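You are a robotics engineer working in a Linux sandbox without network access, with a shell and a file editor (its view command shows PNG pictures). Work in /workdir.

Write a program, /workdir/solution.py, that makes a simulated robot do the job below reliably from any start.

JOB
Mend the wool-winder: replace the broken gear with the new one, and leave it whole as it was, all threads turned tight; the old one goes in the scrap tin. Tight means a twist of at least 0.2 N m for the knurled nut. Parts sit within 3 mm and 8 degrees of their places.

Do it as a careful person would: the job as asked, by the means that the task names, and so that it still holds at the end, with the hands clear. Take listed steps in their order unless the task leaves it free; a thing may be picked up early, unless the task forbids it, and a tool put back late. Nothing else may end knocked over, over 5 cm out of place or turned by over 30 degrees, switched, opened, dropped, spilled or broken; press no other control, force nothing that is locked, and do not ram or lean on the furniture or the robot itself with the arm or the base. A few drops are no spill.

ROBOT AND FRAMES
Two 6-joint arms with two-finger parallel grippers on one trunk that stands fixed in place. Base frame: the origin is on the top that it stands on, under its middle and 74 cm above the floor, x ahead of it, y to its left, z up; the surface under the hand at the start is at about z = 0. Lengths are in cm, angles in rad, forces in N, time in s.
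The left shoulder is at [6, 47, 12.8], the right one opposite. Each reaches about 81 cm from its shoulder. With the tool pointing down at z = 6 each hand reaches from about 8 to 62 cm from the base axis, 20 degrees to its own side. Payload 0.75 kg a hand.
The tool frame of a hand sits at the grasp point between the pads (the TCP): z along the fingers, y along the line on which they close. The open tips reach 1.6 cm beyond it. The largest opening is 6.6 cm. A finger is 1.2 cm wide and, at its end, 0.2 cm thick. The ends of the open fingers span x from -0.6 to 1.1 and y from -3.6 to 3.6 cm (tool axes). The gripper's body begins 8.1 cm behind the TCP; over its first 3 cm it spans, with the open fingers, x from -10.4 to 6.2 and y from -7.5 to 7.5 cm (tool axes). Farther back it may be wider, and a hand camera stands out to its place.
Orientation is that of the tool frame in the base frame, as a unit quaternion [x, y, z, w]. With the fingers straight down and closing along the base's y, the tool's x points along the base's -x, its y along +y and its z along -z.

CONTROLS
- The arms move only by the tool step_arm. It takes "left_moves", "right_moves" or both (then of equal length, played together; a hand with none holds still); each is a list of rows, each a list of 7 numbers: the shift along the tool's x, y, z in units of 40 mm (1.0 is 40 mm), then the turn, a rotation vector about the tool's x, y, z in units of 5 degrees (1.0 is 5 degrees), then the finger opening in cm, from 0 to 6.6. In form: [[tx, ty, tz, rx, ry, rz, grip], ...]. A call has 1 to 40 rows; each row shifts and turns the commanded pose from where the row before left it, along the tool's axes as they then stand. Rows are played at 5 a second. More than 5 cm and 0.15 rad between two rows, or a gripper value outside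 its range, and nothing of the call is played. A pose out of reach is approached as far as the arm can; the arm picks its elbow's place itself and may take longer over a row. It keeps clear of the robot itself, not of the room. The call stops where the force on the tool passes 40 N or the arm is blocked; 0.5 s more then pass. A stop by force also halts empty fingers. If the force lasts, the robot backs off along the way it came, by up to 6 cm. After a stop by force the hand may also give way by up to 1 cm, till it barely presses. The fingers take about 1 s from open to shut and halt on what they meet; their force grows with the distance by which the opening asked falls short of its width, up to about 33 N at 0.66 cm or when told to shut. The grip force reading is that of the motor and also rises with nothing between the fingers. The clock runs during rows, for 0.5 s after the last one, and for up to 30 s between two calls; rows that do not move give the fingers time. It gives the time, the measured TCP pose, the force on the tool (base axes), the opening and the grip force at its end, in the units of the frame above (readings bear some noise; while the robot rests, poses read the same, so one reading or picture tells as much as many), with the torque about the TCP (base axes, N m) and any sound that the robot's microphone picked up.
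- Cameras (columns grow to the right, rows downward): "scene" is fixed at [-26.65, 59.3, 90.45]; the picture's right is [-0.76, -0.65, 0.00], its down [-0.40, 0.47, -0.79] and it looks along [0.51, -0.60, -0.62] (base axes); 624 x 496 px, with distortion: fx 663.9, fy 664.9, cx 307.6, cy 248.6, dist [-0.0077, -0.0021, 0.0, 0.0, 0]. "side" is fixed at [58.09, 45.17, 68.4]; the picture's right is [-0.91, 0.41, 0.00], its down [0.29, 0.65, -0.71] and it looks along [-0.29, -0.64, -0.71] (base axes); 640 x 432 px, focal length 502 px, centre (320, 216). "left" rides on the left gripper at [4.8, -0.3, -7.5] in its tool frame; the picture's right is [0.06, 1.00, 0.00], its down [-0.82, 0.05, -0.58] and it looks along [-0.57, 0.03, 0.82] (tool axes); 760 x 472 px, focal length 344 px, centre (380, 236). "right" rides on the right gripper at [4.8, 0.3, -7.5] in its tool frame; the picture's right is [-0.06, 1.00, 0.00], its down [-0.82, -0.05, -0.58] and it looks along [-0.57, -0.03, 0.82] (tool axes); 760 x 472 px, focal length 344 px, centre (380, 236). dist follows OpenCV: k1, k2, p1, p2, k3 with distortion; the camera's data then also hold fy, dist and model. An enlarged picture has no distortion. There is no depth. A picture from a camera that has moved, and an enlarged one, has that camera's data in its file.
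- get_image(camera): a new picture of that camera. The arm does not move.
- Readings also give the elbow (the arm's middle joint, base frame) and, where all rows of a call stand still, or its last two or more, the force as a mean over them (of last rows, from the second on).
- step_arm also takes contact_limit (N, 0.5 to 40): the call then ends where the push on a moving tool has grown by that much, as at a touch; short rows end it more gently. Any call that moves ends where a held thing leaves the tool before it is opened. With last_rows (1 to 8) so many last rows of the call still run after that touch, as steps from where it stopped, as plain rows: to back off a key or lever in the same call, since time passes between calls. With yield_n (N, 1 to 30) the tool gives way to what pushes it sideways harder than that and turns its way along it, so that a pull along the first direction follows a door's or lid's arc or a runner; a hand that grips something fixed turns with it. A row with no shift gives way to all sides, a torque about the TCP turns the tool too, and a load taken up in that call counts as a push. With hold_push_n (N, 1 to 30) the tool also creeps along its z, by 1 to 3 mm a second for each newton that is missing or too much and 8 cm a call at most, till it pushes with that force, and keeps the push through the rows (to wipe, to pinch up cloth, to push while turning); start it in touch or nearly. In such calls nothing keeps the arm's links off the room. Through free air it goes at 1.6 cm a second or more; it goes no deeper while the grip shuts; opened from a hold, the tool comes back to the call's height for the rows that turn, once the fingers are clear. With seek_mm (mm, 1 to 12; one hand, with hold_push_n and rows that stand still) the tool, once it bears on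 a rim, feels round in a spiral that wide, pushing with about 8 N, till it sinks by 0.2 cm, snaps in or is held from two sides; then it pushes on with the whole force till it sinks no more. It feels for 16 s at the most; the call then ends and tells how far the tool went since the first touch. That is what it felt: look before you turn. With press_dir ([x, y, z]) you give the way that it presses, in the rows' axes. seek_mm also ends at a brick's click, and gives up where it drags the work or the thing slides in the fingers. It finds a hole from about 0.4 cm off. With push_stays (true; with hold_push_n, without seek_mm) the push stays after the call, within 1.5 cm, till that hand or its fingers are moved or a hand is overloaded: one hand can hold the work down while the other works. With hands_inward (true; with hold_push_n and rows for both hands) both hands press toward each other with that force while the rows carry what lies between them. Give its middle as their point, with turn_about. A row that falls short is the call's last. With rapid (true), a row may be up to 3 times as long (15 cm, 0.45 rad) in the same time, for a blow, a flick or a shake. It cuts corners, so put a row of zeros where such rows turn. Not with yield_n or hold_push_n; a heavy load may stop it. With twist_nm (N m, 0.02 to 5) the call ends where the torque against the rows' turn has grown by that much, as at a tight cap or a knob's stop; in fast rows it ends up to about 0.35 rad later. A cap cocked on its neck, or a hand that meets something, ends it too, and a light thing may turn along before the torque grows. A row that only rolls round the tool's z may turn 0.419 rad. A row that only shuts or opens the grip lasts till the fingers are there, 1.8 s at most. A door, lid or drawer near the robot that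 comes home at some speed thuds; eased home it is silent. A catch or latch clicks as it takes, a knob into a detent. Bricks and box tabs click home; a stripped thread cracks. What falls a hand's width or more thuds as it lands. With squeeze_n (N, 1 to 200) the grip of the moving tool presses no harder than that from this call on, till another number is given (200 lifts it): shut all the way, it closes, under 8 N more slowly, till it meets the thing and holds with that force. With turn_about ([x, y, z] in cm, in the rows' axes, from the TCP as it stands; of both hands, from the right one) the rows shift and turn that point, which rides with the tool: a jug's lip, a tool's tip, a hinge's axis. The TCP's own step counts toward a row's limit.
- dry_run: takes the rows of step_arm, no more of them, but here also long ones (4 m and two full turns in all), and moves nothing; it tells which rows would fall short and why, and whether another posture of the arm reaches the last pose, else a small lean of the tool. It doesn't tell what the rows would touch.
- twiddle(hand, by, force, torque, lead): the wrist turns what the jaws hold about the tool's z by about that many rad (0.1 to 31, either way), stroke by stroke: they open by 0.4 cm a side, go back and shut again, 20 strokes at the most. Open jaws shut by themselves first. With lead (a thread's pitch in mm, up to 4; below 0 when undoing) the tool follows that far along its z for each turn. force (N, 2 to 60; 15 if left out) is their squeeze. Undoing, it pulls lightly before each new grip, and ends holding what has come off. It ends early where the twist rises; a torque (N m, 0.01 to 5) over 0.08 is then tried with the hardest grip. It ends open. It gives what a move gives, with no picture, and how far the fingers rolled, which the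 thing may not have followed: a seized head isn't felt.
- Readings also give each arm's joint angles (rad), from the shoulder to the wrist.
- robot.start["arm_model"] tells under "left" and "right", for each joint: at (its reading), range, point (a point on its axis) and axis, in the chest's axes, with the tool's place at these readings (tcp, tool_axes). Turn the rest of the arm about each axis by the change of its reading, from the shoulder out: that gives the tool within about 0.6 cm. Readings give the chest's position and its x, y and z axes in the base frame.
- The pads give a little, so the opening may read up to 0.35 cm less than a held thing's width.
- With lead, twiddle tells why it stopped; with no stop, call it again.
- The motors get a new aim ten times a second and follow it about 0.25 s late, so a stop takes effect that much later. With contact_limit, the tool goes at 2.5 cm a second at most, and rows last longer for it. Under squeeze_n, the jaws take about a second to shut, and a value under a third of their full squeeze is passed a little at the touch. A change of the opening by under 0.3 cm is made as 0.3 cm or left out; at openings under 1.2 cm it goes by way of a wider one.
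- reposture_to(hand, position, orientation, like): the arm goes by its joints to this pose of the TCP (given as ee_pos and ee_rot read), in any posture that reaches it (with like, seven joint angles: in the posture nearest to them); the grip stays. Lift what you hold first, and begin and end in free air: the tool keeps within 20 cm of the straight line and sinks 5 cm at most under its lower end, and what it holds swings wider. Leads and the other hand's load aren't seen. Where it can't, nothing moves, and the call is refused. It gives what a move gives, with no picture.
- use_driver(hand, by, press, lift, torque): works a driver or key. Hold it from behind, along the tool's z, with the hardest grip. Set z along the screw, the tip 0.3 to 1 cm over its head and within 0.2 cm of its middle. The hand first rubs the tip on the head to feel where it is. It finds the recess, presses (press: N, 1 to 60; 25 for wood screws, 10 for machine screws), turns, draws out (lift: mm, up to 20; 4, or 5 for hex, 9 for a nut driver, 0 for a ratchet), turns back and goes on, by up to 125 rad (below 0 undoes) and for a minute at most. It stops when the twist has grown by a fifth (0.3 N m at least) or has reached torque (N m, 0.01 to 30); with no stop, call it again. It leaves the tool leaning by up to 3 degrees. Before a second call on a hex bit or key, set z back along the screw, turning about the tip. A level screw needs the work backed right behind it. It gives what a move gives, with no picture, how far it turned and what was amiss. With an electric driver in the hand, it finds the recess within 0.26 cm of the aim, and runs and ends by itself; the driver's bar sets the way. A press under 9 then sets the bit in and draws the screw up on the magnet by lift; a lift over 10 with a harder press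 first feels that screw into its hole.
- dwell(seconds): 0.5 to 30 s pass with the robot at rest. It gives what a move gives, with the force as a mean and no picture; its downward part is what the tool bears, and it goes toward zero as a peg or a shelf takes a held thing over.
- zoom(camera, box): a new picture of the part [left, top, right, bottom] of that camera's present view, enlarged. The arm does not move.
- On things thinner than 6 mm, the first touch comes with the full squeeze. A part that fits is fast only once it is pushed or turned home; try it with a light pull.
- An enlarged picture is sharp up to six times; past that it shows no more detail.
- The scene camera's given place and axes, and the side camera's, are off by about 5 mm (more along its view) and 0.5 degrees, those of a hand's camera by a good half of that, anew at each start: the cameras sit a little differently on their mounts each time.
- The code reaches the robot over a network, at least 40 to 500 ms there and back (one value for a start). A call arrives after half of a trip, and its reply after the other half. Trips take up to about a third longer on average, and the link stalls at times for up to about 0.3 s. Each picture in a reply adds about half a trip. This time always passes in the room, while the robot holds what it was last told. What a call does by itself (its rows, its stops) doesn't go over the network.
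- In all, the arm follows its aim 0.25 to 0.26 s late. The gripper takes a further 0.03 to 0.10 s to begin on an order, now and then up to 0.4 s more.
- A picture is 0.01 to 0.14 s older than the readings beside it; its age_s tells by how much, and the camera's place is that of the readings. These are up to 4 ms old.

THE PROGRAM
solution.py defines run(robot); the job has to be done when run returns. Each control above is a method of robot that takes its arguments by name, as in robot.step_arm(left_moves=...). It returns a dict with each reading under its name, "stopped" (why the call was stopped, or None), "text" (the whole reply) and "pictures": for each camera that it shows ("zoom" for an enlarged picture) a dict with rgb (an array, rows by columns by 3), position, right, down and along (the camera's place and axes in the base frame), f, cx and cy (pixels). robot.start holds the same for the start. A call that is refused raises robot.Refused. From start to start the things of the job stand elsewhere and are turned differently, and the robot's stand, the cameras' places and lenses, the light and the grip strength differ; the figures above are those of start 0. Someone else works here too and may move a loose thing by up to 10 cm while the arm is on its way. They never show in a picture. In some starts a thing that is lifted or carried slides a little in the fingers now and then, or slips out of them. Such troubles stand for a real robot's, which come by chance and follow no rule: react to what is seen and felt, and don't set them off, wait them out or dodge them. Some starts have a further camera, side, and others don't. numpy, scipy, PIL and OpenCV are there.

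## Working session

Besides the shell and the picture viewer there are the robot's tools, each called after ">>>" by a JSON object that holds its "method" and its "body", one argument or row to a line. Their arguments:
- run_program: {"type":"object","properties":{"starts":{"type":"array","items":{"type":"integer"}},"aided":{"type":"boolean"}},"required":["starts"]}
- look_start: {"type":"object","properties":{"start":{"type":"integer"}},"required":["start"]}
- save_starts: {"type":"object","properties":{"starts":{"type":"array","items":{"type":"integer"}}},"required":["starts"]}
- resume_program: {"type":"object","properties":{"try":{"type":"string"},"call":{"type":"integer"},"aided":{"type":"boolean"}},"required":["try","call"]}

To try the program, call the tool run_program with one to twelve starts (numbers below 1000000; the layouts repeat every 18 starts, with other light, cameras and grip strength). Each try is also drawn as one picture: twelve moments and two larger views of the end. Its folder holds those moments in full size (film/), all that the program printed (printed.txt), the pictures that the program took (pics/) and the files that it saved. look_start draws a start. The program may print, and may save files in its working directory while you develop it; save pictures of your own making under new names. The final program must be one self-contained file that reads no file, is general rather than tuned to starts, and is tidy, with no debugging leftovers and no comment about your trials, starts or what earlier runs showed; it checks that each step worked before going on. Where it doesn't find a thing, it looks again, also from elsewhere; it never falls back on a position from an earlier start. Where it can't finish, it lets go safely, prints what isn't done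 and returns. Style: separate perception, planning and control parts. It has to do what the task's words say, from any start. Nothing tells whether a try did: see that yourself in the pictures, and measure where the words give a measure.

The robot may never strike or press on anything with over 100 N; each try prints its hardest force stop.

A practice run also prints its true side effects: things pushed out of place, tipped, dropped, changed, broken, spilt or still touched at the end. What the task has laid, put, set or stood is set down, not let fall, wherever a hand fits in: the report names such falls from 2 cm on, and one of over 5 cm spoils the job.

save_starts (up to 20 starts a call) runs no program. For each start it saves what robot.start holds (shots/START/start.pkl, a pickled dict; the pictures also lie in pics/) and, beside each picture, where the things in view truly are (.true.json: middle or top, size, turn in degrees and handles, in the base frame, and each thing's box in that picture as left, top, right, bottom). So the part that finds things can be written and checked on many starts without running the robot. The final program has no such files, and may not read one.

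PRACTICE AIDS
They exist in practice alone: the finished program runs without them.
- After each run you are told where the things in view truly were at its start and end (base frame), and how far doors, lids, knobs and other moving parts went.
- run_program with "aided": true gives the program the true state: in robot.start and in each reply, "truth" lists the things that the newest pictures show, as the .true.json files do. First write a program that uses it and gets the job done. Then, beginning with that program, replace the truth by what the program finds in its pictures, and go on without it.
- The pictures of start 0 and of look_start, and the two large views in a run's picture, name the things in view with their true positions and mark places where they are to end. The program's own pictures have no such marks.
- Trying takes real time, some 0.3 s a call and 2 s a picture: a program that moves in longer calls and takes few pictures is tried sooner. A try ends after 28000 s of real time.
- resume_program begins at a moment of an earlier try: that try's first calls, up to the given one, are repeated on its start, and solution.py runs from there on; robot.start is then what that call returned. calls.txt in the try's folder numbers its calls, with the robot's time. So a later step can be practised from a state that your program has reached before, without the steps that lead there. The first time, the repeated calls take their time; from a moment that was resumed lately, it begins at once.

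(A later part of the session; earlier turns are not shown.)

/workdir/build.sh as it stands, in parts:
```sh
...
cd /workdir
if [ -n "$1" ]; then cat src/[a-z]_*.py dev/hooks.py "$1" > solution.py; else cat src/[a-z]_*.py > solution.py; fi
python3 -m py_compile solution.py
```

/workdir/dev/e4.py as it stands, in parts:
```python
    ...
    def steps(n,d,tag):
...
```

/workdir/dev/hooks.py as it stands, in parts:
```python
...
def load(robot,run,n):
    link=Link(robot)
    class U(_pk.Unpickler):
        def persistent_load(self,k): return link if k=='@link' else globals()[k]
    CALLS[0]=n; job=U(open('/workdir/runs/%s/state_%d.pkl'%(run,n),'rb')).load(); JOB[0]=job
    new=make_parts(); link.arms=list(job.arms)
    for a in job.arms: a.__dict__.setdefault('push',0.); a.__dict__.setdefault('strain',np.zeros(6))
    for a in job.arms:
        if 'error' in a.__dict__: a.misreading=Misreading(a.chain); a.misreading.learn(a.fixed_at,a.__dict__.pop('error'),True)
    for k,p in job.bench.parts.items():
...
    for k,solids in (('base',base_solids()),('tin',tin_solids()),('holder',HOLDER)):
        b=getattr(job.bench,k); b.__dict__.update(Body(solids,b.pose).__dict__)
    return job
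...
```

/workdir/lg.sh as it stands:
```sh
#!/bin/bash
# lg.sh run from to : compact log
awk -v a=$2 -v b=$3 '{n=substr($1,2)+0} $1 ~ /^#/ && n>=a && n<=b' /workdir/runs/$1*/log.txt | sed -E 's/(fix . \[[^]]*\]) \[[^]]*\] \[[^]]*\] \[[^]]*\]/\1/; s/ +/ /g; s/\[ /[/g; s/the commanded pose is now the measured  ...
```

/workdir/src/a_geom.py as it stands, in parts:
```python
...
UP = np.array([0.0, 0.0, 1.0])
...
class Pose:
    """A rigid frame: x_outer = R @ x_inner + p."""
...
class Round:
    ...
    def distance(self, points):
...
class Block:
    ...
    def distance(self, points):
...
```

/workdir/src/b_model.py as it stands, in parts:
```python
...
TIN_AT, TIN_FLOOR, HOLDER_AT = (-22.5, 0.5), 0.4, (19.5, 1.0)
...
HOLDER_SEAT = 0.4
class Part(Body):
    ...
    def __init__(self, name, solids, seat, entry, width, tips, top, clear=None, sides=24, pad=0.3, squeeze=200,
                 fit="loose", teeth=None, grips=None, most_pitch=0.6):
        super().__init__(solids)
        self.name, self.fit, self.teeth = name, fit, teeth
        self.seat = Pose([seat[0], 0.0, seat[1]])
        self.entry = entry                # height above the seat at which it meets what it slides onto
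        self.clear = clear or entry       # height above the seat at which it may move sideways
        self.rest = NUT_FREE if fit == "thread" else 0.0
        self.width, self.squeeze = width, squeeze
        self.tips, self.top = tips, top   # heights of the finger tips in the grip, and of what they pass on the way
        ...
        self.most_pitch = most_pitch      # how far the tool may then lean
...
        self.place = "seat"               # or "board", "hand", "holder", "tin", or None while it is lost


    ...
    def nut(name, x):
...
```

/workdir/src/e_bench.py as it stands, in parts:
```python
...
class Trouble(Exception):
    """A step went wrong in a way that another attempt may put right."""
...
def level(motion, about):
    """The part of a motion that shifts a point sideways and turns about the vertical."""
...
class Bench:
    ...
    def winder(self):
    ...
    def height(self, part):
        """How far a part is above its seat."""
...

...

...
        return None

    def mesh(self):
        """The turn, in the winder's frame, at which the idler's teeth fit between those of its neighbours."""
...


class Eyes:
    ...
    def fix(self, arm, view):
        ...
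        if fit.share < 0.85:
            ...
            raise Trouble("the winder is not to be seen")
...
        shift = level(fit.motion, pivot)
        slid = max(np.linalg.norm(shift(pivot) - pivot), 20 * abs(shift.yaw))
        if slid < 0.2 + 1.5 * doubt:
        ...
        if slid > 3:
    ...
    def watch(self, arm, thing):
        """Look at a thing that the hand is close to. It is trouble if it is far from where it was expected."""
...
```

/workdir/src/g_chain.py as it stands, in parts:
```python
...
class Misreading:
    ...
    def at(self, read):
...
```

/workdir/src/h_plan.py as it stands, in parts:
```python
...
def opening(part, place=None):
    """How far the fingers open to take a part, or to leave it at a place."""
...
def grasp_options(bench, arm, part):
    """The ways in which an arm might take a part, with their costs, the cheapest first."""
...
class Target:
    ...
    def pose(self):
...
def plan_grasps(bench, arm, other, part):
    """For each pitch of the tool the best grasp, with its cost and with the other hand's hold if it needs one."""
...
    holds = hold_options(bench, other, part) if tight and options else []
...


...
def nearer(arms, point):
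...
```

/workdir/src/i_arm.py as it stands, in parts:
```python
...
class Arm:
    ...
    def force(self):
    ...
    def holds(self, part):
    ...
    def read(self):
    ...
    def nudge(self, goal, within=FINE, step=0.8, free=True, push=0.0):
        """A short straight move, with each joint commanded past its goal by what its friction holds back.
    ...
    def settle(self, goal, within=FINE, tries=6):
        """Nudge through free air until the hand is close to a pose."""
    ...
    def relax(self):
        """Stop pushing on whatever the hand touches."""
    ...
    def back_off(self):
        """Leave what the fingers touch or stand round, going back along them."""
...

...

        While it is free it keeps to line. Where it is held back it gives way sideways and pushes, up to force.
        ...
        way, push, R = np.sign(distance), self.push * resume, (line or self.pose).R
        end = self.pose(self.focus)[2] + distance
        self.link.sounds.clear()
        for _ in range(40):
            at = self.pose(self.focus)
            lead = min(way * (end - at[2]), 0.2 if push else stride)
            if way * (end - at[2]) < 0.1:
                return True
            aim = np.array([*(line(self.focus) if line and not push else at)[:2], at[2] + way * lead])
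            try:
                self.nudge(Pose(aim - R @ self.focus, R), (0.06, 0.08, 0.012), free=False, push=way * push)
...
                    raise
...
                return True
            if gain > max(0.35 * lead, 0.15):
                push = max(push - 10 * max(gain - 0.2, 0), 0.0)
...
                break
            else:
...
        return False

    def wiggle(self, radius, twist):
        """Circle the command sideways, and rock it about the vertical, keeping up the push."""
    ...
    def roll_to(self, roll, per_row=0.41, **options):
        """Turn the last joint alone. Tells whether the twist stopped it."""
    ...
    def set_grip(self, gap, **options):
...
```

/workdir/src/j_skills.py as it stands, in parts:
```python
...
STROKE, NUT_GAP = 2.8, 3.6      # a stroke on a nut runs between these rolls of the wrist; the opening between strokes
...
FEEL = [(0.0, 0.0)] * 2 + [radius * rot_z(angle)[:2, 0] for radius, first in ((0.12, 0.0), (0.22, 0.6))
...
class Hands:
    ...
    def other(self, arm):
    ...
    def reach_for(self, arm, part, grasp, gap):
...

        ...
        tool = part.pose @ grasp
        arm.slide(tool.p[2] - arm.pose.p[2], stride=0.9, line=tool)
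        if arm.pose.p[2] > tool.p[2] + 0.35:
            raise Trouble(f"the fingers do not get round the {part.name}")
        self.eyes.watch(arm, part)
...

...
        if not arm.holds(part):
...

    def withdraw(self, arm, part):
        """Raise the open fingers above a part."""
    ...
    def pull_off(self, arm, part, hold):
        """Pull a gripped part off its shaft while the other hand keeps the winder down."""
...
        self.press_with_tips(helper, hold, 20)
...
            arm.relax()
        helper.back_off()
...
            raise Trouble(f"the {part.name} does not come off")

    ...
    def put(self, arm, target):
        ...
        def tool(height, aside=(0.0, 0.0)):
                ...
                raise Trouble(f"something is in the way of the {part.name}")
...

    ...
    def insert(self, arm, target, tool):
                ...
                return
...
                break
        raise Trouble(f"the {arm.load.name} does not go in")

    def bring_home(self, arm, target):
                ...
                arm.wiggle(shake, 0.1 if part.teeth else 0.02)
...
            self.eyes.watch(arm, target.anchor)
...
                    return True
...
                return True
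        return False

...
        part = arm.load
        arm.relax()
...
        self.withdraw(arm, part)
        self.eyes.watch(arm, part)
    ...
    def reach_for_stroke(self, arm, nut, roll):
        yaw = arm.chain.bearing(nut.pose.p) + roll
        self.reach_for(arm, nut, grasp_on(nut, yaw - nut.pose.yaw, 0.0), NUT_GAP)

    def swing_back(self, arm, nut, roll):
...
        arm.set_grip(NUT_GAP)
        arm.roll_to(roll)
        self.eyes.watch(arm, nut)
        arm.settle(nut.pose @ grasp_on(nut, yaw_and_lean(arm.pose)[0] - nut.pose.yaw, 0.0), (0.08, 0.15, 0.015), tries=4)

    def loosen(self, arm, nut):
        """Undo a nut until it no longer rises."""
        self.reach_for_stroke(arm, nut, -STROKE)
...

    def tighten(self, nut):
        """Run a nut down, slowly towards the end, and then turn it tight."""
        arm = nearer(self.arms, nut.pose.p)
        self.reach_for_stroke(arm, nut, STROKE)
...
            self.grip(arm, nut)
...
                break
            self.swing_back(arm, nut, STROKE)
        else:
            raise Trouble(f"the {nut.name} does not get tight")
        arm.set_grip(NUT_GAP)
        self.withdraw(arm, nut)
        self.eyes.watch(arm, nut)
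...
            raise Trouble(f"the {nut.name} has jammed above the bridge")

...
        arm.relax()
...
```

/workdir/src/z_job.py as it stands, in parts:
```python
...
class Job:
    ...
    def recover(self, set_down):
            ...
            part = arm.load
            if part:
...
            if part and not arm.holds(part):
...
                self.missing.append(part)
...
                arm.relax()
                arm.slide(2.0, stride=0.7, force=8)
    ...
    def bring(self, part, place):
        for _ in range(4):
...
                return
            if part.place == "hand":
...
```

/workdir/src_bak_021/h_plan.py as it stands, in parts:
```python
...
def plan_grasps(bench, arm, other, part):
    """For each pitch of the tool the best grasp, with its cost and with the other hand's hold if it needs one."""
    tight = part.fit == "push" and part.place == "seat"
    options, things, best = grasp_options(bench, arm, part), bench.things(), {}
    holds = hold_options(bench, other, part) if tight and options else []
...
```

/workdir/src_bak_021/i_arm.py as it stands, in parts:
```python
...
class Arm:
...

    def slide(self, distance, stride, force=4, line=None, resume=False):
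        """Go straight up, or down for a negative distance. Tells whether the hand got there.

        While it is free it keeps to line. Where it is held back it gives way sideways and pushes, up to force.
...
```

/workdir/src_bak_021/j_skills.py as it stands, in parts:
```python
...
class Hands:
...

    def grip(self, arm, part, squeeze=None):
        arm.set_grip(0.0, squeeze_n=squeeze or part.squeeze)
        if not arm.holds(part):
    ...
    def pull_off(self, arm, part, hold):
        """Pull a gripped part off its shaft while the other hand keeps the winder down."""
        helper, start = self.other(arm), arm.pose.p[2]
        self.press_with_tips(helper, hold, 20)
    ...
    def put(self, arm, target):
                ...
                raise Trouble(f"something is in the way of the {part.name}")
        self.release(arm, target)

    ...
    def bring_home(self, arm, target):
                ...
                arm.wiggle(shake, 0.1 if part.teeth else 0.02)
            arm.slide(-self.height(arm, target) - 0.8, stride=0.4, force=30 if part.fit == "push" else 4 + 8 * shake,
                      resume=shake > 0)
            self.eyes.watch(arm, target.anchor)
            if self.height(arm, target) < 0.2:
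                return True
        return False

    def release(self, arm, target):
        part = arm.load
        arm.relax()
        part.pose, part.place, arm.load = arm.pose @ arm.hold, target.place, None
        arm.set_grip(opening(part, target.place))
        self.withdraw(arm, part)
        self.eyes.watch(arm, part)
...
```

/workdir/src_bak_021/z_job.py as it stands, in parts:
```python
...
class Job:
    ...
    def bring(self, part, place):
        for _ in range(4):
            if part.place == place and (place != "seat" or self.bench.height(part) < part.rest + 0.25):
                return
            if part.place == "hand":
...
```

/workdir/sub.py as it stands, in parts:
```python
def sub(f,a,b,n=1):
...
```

```bash
cd /workdir && grep -E "YAW|STEPS|TW|twiddle|Error|TROUBLE| grip 0" runs/024_start3/log.txt | cut -c1-700
```

```text
#763 YAW start [('wind', [26.2, 18.7, 3.5], -85.0), ('knur', [25.2, 30.6, 5.6], -55.0), ('knur', [26.8, 10.6, 6.2], -75.0)]
#771 STEPS free tighten 0.882:0.03 0.863:0.05 0.846:-0.01 0.828:0.01 0.810:0.02 0.792:-0.00 0.774:-0.02 0.754:-0.01
#779 STEPS free loosen 0.766:-0.05 0.784:-0.03 0.802:-0.01 0.820:-0.02 0.834:-0.04 0.855:-0.00 0.873:0.00 0.889:-0.01
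#780    grip 0.0 2.46 33.2 [-1.2  2.3  6. ]
#796 STEPS break 0.896:-0.19 0.908:-0.26 0.935:-0.14 0.959:-0.14 0.979:-0.12 0.989:-0.09 1.012:-0.10 1.026:-0.08 1.047:-0.17 1.067:-0.16 1.087:-0.16 1.101:-0.11 1.116:-0.13 1.138:-0.11 1.151:-0.04 1.172:-0.13
#799 YAW loosened [('wind', [26.2, 18.7, 3.5], -85.0), ('knur', [25.2, 30.6, 5.7], -39.0), ('knur', [26.8, 10.6, 6.2], -75.0)]
#801    !! twiddle {'hand': 'left', 'by': 1.2, 'force': 30, 'torque': 0.3} | the twist at the wrist rose to the torque asked for | fingers rolled: 0.89 / strokes: 2 / stopped: the twist at the wrist rose to the torque asked for
#801 TW _pos: [25.36, 30.17, 7.34] / left_ee_rot: [-0.015, 1.0, 0.003, 0.007] / left_contact_force: [0.0, 1.4, 1.0] / left_mean force: [-1.14, 1.33, 0.01] / left_ft_torque: [-0.11, -0.11, -0.09] / left_finger_gap: 6.59 / left_grasp_force: 0.0 / left_joint angles: [0.726, -0.188, 0.0, 2.327, -0.016, 0.998, 0.763] / left_elbow: [6.2, 46.89, 43.42] / right_ee_pos: [30.46, -40.61, 23.61] / right_ee_rot: [-0.422, 0.907, 0.004, -0.004] / right_contact_force: [2.0, 0.6, 3.3] / right_mean force: [2.6, 0.75, 3.09] / right_ft_torque: [-0.07, 0.23, 0.0] / right_finger_gap: 0.0 / right_grasp_force: 23.1 / right_joint angles: [0.251, -0.346, 0.0, 1.897, 0.007, 1.599, -0.621] / right_elbow: [1.6, -48.1, 4
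#803 YAW twiddled [('wind', [26.2, 18.6, 3.5], -85.0), ('knur', [25.3, 30.5, 5.6], -61.0), ('knur', [26.9, 10.5, 6.2], -75.0)]
#809    grip 0.0 2.46 32.9 [-0.8 -0.2 -1.1]
#825 STEPS break2 0.747:-0.21 0.763:-0.23 0.779:-0.27 0.804:-0.23 0.822:-0.20 0.836:-0.19 0.848:-0.38 0.869:-0.38 0.886:-0.43 0.902:-0.40 0.919:-0.41 0.935:-0.37 0.956:-0.33 0.978:-0.28 0.999:-0.25 1.022:-0.25
#828 YAW loosened [('wind', [26.2, 18.6, 3.5], -85.0), ('knur', [25.2, 30.5, 5.6], -54.0), ('knur', [26.9, 10.5, 6.2], -75.0)]
#830    grip 0.0 2.46 33.2 [-0.6  0.8 -0.3]
#840 STEPS tight fast 0.997:0.23 0.944:0.31 0.892:0.34 0.850:0.37 0.799:0.41 0.755:0.40 0.700:0.30 0.643:0.26 0.590:0.29 0.538:0.20
#843 YAW tightened [('wind', [26.2, 18.6, 3.5], -85.0), ('knur', [25.3, 30.5, 5.6], -61.0), ('knur', [26.9, 10.5, 6.2], -75.0)]
#845    grip 0.0 2.46 32.9 [ 0.6 -0.4 -0.2]
#861 STEPS break3 0.542:-0.08 0.551:-0.31 0.570:-0.37 0.579:-0.40 0.597:-0.38 0.622:-0.31 0.645:-0.28 0.665:-0.20 0.687:-0.23 0.709:-0.16 0.726:-0.16 0.750:-0.13 0.773:-0.09 0.781:-0.20 0.803:-0.07 0.821:-0.13
#864 YAW loosened [('wind', [26.2, 18.6, 3.5], -85.0), ('knur', [25.2, 30.5, 5.7], -46.0), ('knur', [26.9, 10.5, 6.2], -75.0)]
```

```bash
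cd /workdir
cat > ed.py <<'E'
exec(open('/workdir/sub.py').read())
s=open('src/j_skills.py').read()
a=s.index('    def tighten(self'); 
s=s[:a]+'''    def tighten(self, nut):
        """Run a nut down, slowly towards the end, and then turn it tight."""
        arm = nearer(self.arms, nut.pose.p)
        self.reach_for_stroke(arm, nut, STROKE)
        for _ in range(12):
            self.grip(arm, nut)
            per_row = 0.41 if self.bench.height(nut) > 0.3 else 0.16
            if arm.roll_to(0.35 - STROKE, per_row, twist_nm=0.1) and self.turn_tight(arm):
                break
            self.swing_back(arm, nut, STROKE)
        else:
            raise Trouble(f"the {nut.name} does not get tight")
        arm.set_grip(NUT_GAP)
        self.withdraw(arm, nut)
        self.eyes.watch(arm, nut)
        if self.bench.height(nut) > 0.3:
            raise Trouble(f"the {nut.name} has jammed above the bridge")

    def turn_tight(self, arm):
        """Turn on in small steps. Tells whether the twist has risen to what is asked for."""
        twists = [0.0]
        while len(twists) < 7 and np.mean(twists[-2:]) < TIGHT + 0.06:
            arm.roll_to(arm.roll - 0.05)
            twists.append(arm.twist)
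        arm.relax()
        return np.mean(sorted(twists)[-2:]) > TIGHT


'''
s=s.replace('TIGHT = 0.32                    # N m','TIGHT = 0.27                    # N m, with a margin for the noise of the reading')
open('src/j_skills.py','w').write(s)
sub('src/j_skills.py','''        arm.slide(tool.p[2] - arm.pose.p[2], stride=0.9, line=tool)
        if arm.pose.p[2] > tool.p[2] + 0.35:
            raise Trouble(f"the fingers do not get round the {part.name}")
''','''        arm.slide(tool.p[2] - arm.pose.p[2], stride=0.9, line=tool)
        if arm.pose.p[2] > tool.p[2] + 0.35:
            raise Trouble(f"the fingers do not get round the {part.name}")
        self.eyes.watch(arm, part)
        arm.settle(part.pose @ grasp, (0.09, 0.2, 0.02), tries=4)
''')
sub('src/j_skills.py','''yaw - nut.pose.yaw, 0.0), NUT_GAP)
        self.centre_on(arm, nut)
''','''yaw - nut.pose.yaw, 0.0), NUT_GAP)
''')
sub('src/j_skills.py','''        arm.set_grip(NUT_GAP)
        arm.roll_to(roll)
        self.centre_on(arm, nut)

    def centre_on(self, arm, nut):
        """Bring the wrist's axis onto that of the nut, so that a stroke does not drag the winder."""
''','''        """Let go, turn back, and bring the wrist's axis onto that of the nut, so that a stroke drags nothing."""
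        arm.set_grip(NUT_GAP)
        arm.roll_to(roll)
''')
sub('src/j_skills.py','''        self.link.sounds.clear()
        while "pop" not in self.link.sounds and arm.pose.p[2] < start + 1.6:
            if not arm.slide(0.4, stride=0.2, force=30, resume=True):
                break
        free = "pop" in self.link.sounds or (arm.force[2] > -14 and arm.pose.p[2] > start + 1.0)
        if not free:
            arm.relax()
        helper.back_off()
        if not free:
''','''        popped = arm.slide(1.6, stride=0.2, force=30, sound="pop")
        part.fast = not popped or (arm.force[2] < -14 and "pop" not in self.link.sounds)
        if part.fast:
            arm.relax()
        helper.back_off()
        if part.fast:
''')
sub('src/j_skills.py','helper, start = self.other(arm), arm.pose.p[2]','helper = self.other(arm)')
sub('src/j_skills.py','''            arm.slide(over + 0.2 - self.height(arm, target), stride=0.5, force=8)
''','''            if not arm.slide(over + 0.2 - self.height(arm, target), stride=0.5, force=8):
                break
''')
sub('src/j_skills.py','''            arm.slide(-self.height(arm, target) - 0.8, stride=0.4, force=30 if part.fit == "push" else 4 + 8 * shake,
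                      resume=shake > 0)
            self.eyes.watch(arm, target.anchor)
            if self.height(arm, target) < 0.2:
                return True
        return False
''','''            arm.slide(-self.height(arm, target) - 0.8, stride=0.4, force=4 + 6 * shake, resume=shake > 0)
            self.eyes.watch(arm, target.anchor)
            if part.fit == "push" and self.height(arm, target) < 0.45:
                part.fast = arm.slide(-1.5, stride=0.2, force=32, resume=True, sound="snap")
                if part.fast:
                    return True
            elif self.height(arm, target) < 0.2:
                return True
        return False
''')
sub('src/j_skills.py','''    def release(self, arm, target):
        part = arm.load
        arm.relax()
        part.pose, part.place, arm.load = arm.pose @ arm.hold, target.place, None
        arm.set_grip(opening(part, target.place))
''','''    def release(self, arm, place):
        part = arm.load
        arm.relax()
        part.pose, part.place, arm.load = arm.pose @ arm.hold, place, None
        arm.set_grip(opening(part, place))
''')
sub('src/j_skills.py','self.release(arm, target)','self.release(arm, target.place)')
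sub('src/j_skills.py','''    def grip(self, arm, part, squeeze=None):
        arm.set_grip(0.0, squeeze_n=squeeze or part.squeeze)''','''    def grip(self, arm, part):
        arm.set_grip(0.0, squeeze_n=part.squeeze)''')
sub('src/b_model.py','''        self.place = "seat"  ''','''        self.fast = fit == "push"         # whether it has snapped onto its shaft
        self.place = "seat"  ''')
sub('src/h_plan.py','''    tight = part.fit == "push" and part.place == "seat"
    options, things, best = grasp_options(bench, arm, part), bench.things(), {}''','''    options, things, tight, best = grasp_options(bench, arm, part), bench.things(), part.fast, {}''')
sub('src/i_arm.py','''    def slide(self, distance, stride, force=4, line=None, resume=False):
        """Go straight up, or down for a negative distance. Tells whether the hand got there.
''','''    def slide(self, distance, stride, force=4, line=None, resume=False, sound=None):
        """Go straight up, or down for a negative distance. Tells whether the hand got there, or the sound was heard.
''')
sub('src/i_arm.py','''        end = self.pose(self.focus)[2] + distance
''','''        end = self.pose(self.focus)[2] + distance
        self.link.sounds.clear()
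''')
sub('src/i_arm.py','''            self.nudge(Pose(aim - R @ self.focus, R), (0.06, 0.08, 0.012), free=False, push=way * push)
            gain = way * (self.pose(self.focus)[2] - at[2])
            if gain > max(0.35 * lead, 0.15):
                push = max(push - 10 * max(gain - 0.2, 0), 0.0)
            elif push >= force or np.linalg.norm(self.force) > 34:
                break
            else:
                push = min(push + (4 if push else 1.5), force)
        return False
''','''            try:
                self.nudge(Pose(aim - R @ self.focus, R), (0.06, 0.08, 0.012), free=False, push=way * push)
            except Trouble:
                if sound not in self.link.sounds:
                    raise
            gain, felt = way * (self.pose(self.focus)[2] - at[2]), np.linalg.norm(self.force)
            if sound in self.link.sounds:
                return True
            if gain > max(0.35 * lead, 0.15):
                push = max(push - 10 * max(gain - 0.2, 0), 0.0)
            elif push >= force or felt > 35:
                break
            else:
                push = min(push + (4 if push and felt < 22 else 1.5), force)
        return False
''')
sub('src/e_bench.py','''        shift = level(fit.motion, pivot)
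''','''        if arm.fixed_at and (fit.motion.lean > 0.07 or abs(fit.motion(pivot)[2] - pivot[2]) > 1.2):
            raise Trouble("the winder does not stand as it should")
        shift = level(fit.motion, pivot)
''')
sub('src/e_bench.py','''    def mesh(self):''','''    def socket(self, part, rise):
        """The seat, holder or tin that a part is in, or at most rise above; otherwise None."""
        sockets = [("seat", self.base.pose(part.seat.p), 0.8, part.entry)]
        sockets += [("holder", self.holder.pose(HOLDER_SEAT * UP), 0.8, 2.0)] * (part.name == "guide")
        sockets += [("tin", self.tin.pose(TIN_FLOOR * UP), 3.0, 1.0)] * (part.name == "broken gear")
        for place, foot, radius, depth in sockets:
            if np.linalg.norm((part.pose.p - foot)[:2]) < radius and part.pose.p[2] < foot[2] + depth + rise:
                return place
        return None

    def mesh(self):''')
sub('src/z_job.py','''            if part and not arm.holds(part):
                part.pose, part.place, arm.load = arm.pose @ arm.hold, None, None
                self.missing.append(part)
            if arm.load:
''','''            if part:
                part.pose = arm.pose @ arm.hold
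            if part and not arm.holds(part):
                part.place = arm.load = None
                self.missing.append(part)
            if arm.load and self.bench.socket(part, -0.25):
                arm.slide(-3.0, stride=0.4)
                self.hands.release(arm, self.bench.socket(part, 0.0))
            elif arm.load:
''')
sub('src/z_job.py','''            if part.place == place and (place != "seat" or self.bench.height(part) < part.rest + 0.25):
                return''','''            if part.place == place and (place != "seat" or self.bench.is_home(part)):
                return''')
sub('src/e_bench.py','''    def socket(self''','''    def is_home(self, part):
        return part.fast if part.fit == "push" else self.height(part) < part.rest + 0.3

    def socket(self''')
sub('dev/hooks.py',"pose,place=p.pose,p.place; p.__dict__.update(new[k].__dict__); p.pose,p.place=pose,place","keep={a:p.__dict__[a] for a in('pose','place','fast') if a in p.__dict__}; p.__dict__.update(new[k].__dict__); p.fast=p.fast and keep['place']=='seat'; p.__dict__.update(keep)")
E
python3 ed.py; echo "def run(robot): drive(load(robot,'023_start3',877) if robot.start['time']>1 else Job(robot),patience=2)" > dev/t.py && ./build.sh dev/t.py
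```

```text
(no output)
```

>>> {"method": "resume_program", "body": {
  "try": "023_start3",
  "call": 877,
  "aided": true
}}

```text
start 3: the program ran to its end; ended at 1203 s after 138 calls; force stops 0; side effects: none; picture: runs/025_start3/film.png
truly, at the start (base frame, cm): winder base middle [26.2, 18.7, 3.5], turned -85.0 degrees; large gear middle [25.6, 25.7, 5.3], turned -85.0 degrees; small gear middle [26.4, 15.5, 5.3], turned -85.0 degrees; new gear middle [31.6, -12.0, 1.5], turned -142.0 degrees; bridge plate middle [26.2, 18.6, 4.6], turned -85.0 degrees; yarn guide middle [27.2, 6.4, 7.3], turned -85.0 degrees; winding cone middle [26.4, 15.5, 11.2], turned -85.0 degrees; knurled nut middle [25.2, 30.6, 5.6], turned -85.0 degrees; knurled nut middle [26.9, 10.6, 5.6], turned -85.0 degrees; push-on crank middle [25.4, 27.7, 8.5], turned -85.0 degrees; push-on turntable middle [26.4, 15.5, 8.7], turned -85.0 degrees; broken gear middle [26.2, 19.7, 3.3], turned -74.0 degrees; scrap tin top [41.3, 23.3, 1.3], turned -89.0 degrees; salon towel middle [29.1, -52.4, 3.1], its own corners [[24.0, -41.5, 0.3], [31.6, -53.4, 0.3], [25.6, -62.9, 0.3], [33.1, -44.4, 1.2]], 18% lying open; scrap tin middle [41.3, 23.3, 2.3], turned -89.0 degrees; small t-shirt middle [31.1, 53.9, 3.2], its own corners (two of the hem, then the upper outer ends) [[23.2, 53.5, 0.1], [30.4, 54.3, 0.1], [36.0, 44.1, 0.1], [25.6, 61.6, 0.1]], the middle of its top edge [39.5, 51.7, 0.5], 20% lying open
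truly, at the end (base frame, cm): winder base middle [26.0, 18.7, 3.5], turned -86.0 degrees; large gear middle [25.5, 25.7, 5.3], turned -84.0 degrees; small gear middle [26.3, 15.5, 5.3], turned -85.0 degrees; new gear middle [26.0, 19.7, 3.3], turned -164.0 degrees; bridge plate middle [26.1, 18.7, 4.6], turned -86.0 degrees; yarn guide middle [26.9, 6.5, 7.3], turned -100.0 degrees; winding cone middle [26.2, 15.6, 11.2], turned -85.0 degrees; knurled nut middle [25.2, 30.6, 5.6], turned -55.0 degrees; knurled nut middle [26.6, 10.6, 5.6], turned -74.0 degrees; push-on crank middle [25.3, 27.7, 8.5], turned -85.0 degrees; push-on turntable middle [26.3, 15.5, 8.7], turned 36.0 degrees; broken gear middle [41.6, 23.1, 1.9], turned -22.0 degrees; scrap tin top [41.4, 23.2, 1.3], turned -89.0 degrees; salon towel middle [29.1, -52.4, 3.1], its own corners [[24.0, -41.5, 0.3], [31.6, -53.4, 0.3], [25.6, -62.9, 0.3], [33.1, -44.4, 1.2]], 18% lying open; scrap tin middle [41.4, 23.2, 2.3], turned -89.0 degrees
finished
calls 1015 recoveries 0
```

```bash
cd /workdir; ./lg.sh 025 0 2000 150 | grep -v "load \[\|settle" | head -100
```

```text
#877 STEP ('crank', 'seat')
#877 take crank from board left pitch 0 -> seat [25.56 26.18 6.7 ]
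#878 travel r [30. -40. 23.] top 23.0 miss [0.34 0.36 0.22] t 1064.0
#879 travel l [36.05 33.44 6.13] top 22.8 miss [-0.85 0.25 0.73] t 1066.2
#880 locate crank True [0.82/102] [36.01 33.66 0.99] est-true [-0.04 0.1 0.07] true_in_W [-13.55 12.95 2.7 ] yaw -93/-93 tilt 1/0
#884 locate crank True [0.79/98] [35.98 33.72 1.04] est-true [-0.1 0.07 0.12] true_in_W [-13.55 12.95 2.7 ] yaw -93/-93 tilt 1/0
#887 slide l -2.29 True 3 moved [-0.02 0. -2.4 ] push 0 F [-0.4 0.4 3.4] gap 4.33
#888 locate crank True [0.63/77 0.08/10 0.11/14 0.11/13 0.43/63 0.08/10 0.13/19] [36. 33.69 1.02] est-true [-0.06 0.09 0.1 ] true_in_W [-13.55 12.95 2
#890 grip 0.0 2.46 32.8 [3.8 -2.3 3.4]
#892 slide l 1.62 True 2 moved [-0.07 -0.03 1.63] push 0 F [-8.4 4.3 -1. ] gap 2.46
#893 put crank seat
#894 travel l [25.69 26.46 11.88] top 11.9 miss [-0.04 -0.04 0.29] t 1082.2
#895 fix l [0.94/224 0.92/153 0.99/72] est-true [0.05 0.07 -0.06] true_in_W [-9.13 -0.18 12.1 ] yaw 1/1 tilt 2/2 base [26.15 19.1 ] -85.3 
#901 fix l [0.97/209 0.97/145 1.00/65] est-true [-0.01 -0.04 -0.06] true_in_W [-9.02 0.01 10. ] yaw 0/0 tilt 1/4 
#904 fix l [0.96/210 0.95/144 0.98/64] est-true [-0.03 -0.06 -0.07] true_in_W [-9.12 0.02 10. ] yaw 0/0 tilt 1/3 
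#906 slide l -0.76 True 2 moved [0.03 0.07 -0.89] push 0 F [3.7 -2.5 3. ] gap 2.46
#907 fix l [0.93/199 0.96/142 0.88/57] est-true [0.01 0.06 -0.05] true_in_W [-9.23 -0.07 9.1 ] yaw 1/0 tilt 0/3 
#911 slide l -1.37 False 4 moved [0.04 -0.08 -0.65] push 4 F [-1.2 3. 15.6] gap 2.46
#912 fix l [0.97/204 0.97/143 0.94/62] est-true [-0.03 -0. -0.08] true_in_W [-9.12 0.02 8.5 ] yaw 1/0 tilt 1/3 
#914 push l -8.0 [-0. -0. 0.] [-3.3 5.5 17.4]
#915 push l -12.0 [0.02 -0.01 -0.03] [-0.5 2.8 23.4]
#916 !! step_arm {} | None | heard: snap
#916 push l -13.5 [-0.03 0.03 -0.04] [-2.2 2.5 23.9]
#916 slide l -1.50 True 4 moved [0. -0. -0.07] push 14 F [-2.2 2.5 23.9] gap 2.46
#916 release
#918 grip 3.8 3.82 0.0 [2.6 -2.5 -2.2]
#919 slide l 2.45 True 1 moved [0.13 -0.26 2.52] push 0 F [0.7 -0.8 -6.6] gap 3.82
#920 fix l [0.87/325 0.85/247 0.88/75] 
#920 on_seat crank True [0.69/75 0.69/75 0.46/47 0.23/22 0.28/26] h -0.01 est-true [0.01 0.07 -0.01] true_in_W [-9.13 -0.08 8.5 ] yaw 1/1 tilt 0/0
#920 == checkpoint ('crank', 'seat') time 1103.1 cpu 3
#920 STEP ('turntable', 'seat')
#920 take turntable from board right pitch 34 -> seat [26.42 15.92 6.7 ]
#921 travel l [30. 40. 23.] top 23.0 miss [-0.61 -0.03 -0.26] t 1107.3
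#922 travel r [23.34 -17.7 7.95] top 23.2 miss [0.13 -0.4 0.54] t 1110.1
#923 locate turntable True [1.00/77] [23.22 -18.21 0.88] est-true [-0.17 -0.59 -0.01] true_in_W [37.12 -5.43 2.9 ] yaw -95/-93 tilt 1/0
#927 locate turntable True [1.00/65] [23.24 -18.27 0.89] est-true [-0.1 -0.58 0.01] true_in_W [37.12 -5.43 2.9 ] yaw -95/-93 tilt 1/0
#930 locate turntable True [1.00/67] [23.26 -18.27 0.9 ] est-true [-0.1 -0.56 0.01] true_in_W [37.12 -5.43 2.9 ] yaw -95/-93 tilt 1/0
#934 slide r -3.06 True 4 moved [-0.01 -0.08 -3.07] push 0 F [3.2 5.9 1.6] gap 3.86
#935 locate turntable True [1.00/59] [23.21 -18.28 0.84] est-true [-0.1 -0.61 -0.04] true_in_W [37.12 -5.43 2.9 ] yaw -95/-93 tilt 1/0
#937 grip 0.0 2.07 32.7 [5.2 8.1 1.1]
#939 slide r 1.64 True 2 moved [0.08 0.17 1.64] push 0 F [-1.4 -1.9 -6.6] gap 2.07
#940 put turntable seat
#941 travel r [26.47 15.14 13.03] top 17.3 miss [0.34 -0.05 0.54] t 1129.7
#942 fix r [0.97/443 0.98/307 0.97/141] est-true [-0.08 -0.07 0.11] true_in_W [3.43 0.37 12.5 ] yaw 120/122 tilt 1/1 
#945 fix r [0.92/394 0.95/267 0.89/130] est-true [-0.01 -0.06 0.05] true_in_W [3.21 0.08 10.2 ] yaw 120/122 tilt 0/1 
#948 slide r -0.93 True 3 moved [-0.07 -0.15 -1.08] push 0 F [5.8 13.8 3.5] gap 2.07
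#949 fix r [0.90/379 0.90/240 0.89/137] est-true [-0.03 -0.03 0.04] true_in_W [3.41 -0.03 9.1 ] yaw 120/122 tilt 0/0 
#953 slide r -1.26 False 4 moved [0.04 0.24 -0.29] push 4 F [2.7 6.6 11.3] gap 2.07
#954 fix r [0.93/383 0.97/249 0.89/136] est-true [-0.04 -0.08 0.04] true_in_W [3.21 0.08 8.8 ] yaw 120/122 tilt 1/1 
#956 push r -8.0 [0.02 -0. -0.03] [2. 6.1 12.7]
#957 !! step_arm {} | None | heard: snap
#957 push r -12.0 [-0.07 -0.14 -0.05] [6.7 16.4 20. ]
#957 slide r -1.50 True 3 moved [-0.05 -0.14 -0.07] push 12 F [6.7 16.4 20. ] gap 2.07
#957 release
#959 grip 3.3499999999999996 3.35 0.1 [0.6 1.7 -0.2]
#961 slide r 3.10 True 2 moved [0.15 0.15 3.11] push 0 F [-5.3 -13.1 -4.8] gap 3.35
#962 fix r [0.90/528 0.89/346 0.91/180] 
#962 on_seat turntable True [1.00/29] h 0.10 est-true [-0.02 -0.08 0.1 ] true_in_W [3.21 0.08 8.7 ] yaw 119/121 tilt 0/0
#962 == checkpoint ('turntable', 'seat') time 1147.8 cpu 5
#962 STEP ('cone', 'seat')
#962 take cone from board left pitch 0 -> seat [26.42 15.92 7.7 ]
#963 travel r [30. -40. 23.] top 23.0 miss [0.25 0.43 0.19] t 1152.9
#964 travel l [37.81 13.32 11.08] top 22.8 miss [-0.24 0.48 0.74] t 1156.0
#965 locate cone True [1.00/172] [37.93 13.56 0.85] est-true [-0.01 0. -0.06] true_in_W [6.48 11.29 4.4 ] yaw 40/41 tilt 0/0
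#968 locate cone True [1.00/172] [37.88 13.59 0.9 ] est-true [-0.04 -0.04 -0.01] true_in_W [6.48 11.29 4.4 ] yaw 40/41 tilt 0/0
#972 slide l -3.74 True 4 moved [-0.18 0.05 -3.97] push 0 F [-4. 4.2 2.1] gap 5.34
#973 locate cone True [0.99/171] [37.97 13.67 0.87] est-true [-0.11 0.07 -0.04] true_in_W [6.48 11.29 4.4 ] yaw 40/41 tilt 1/0
#975 grip 0.0 3.55 12.9 [-3.5 4. -0.3]
#977 slide l 1.50 True 2 moved [0.07 -0.09 1.56] push 0 F [-2.5 3.7 -4.3] gap 3.55
#978 put cone seat
#979 travel l [26.42 15.54 18.24] top 18.2 miss [0.21 -0.12 -0.19] t 1171.4
#980 fix l [0.95/147 0.96/136 0.83/10] est-true [0.07 0.05 0.03] true_in_W [3.41 0.07 16.3 ] yaw 2/2 tilt 1/1 
#982 fix l [0.95/165 0.96/151 0.93/14] est-true [0.06 -0.02 0.01] true_in_W [3.09 -0.21 14.7 ] yaw -0/0 tilt 0/0 
#989 fix l [0.96/170 0.95/154 1.00/15] est-true [0.04 -0.04 0.03] true_in_W [3.11 0.09 14.4 ] yaw 0/1 tilt 0/0 
#993 fix l [0.96/170 0.95/155 1.00/16] est-true [0.05 0. -0.03] true_in_W [3.11 -0.01 14.5 ] yaw 0/1 tilt 0/0 
#995 slide l -0.76 True 2 moved [0.04 -0. -0.66] push 0 F [2.1 -3.2 4.3] gap 3.55
#996 fix l [0.95/176 0.95/160 0.95/18] est-true [0.06 -0.03 0.01] true_in_W [3.11 0.09 13.8 ] yaw 0/1 tilt 0/1 
#1008 slide l -3.44 False 12 moved [-0.03 0.04 -2.6 ] push 4 F [-3.6 6.6 5.2] gap 3.55
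#1009 fix l [0.96/212 0.96/189 1.00/24] est-true [0.03 0.01 0.02] true_in_W [3.11 -0.01 11.2 ] yaw 0/1 tilt 0/0 
#1009 release
#1011 grip 4.85 4.84 0.0 [-3.7 5.4 -3.8]
#1013 slide l 4.00 True 2 moved [0.12 -0.23 4.23] push 0 F [-1.4 -0.2 -6.8] gap 4.84
#1014 fix l [0.99/545 0.99/480 0.99/66] 
#1014 on_seat cone True [1.00/143] h -0.05 est-true [0.05 -0.01 -0.07] true_in_W [3.11 -0.01 11.2 ] yaw -0/1 tilt 0/0
#1014 == checkpoint ('cone', 'seat') time 1200.0 cpu 7
#1015 travel l [30. 40. 23.] top 23.0 miss [-0.36 -0.03 0.18] t 1203.0
```

```bash
cd /workdir && wc -l src/*.py dev/*.py && cat build.sh dev/t.py && ls runs | tail -8
```

```text
   216 src/a_geom.py
   117 src/b_model.py
   266 src/c_view.py
    52 src/d_fingers.py
   246 src/e_bench.py
   128 src/g_chain.py
   293 src/h_plan.py
   259 src/i_arm.py
   264 src/j_skills.py
   133 src/z_job.py
    24 dev/e1.py
   121 dev/e2.py
    12 dev/e3.py
    19 dev/e4.py
    92 dev/ex.py
   120 dev/hooks.py
     1 dev/t.py
  2363 total
#!/bin/bash
cd /workdir
if [ -n "$1" ]; then cat src/[a-z]_*.py dev/hooks.py "$1" > solution.py; else cat src/[a-z]_*.py > solution.py; fi
python3 -m py_compile solution.py
def run(robot): drive(load(robot,'023_start3',877) if robot.start['time']>1 else Job(robot),patience=2)
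019_start4
019_start9
020_start3
021_start3
022_start3
023_start3
024_start3
025_start3
```

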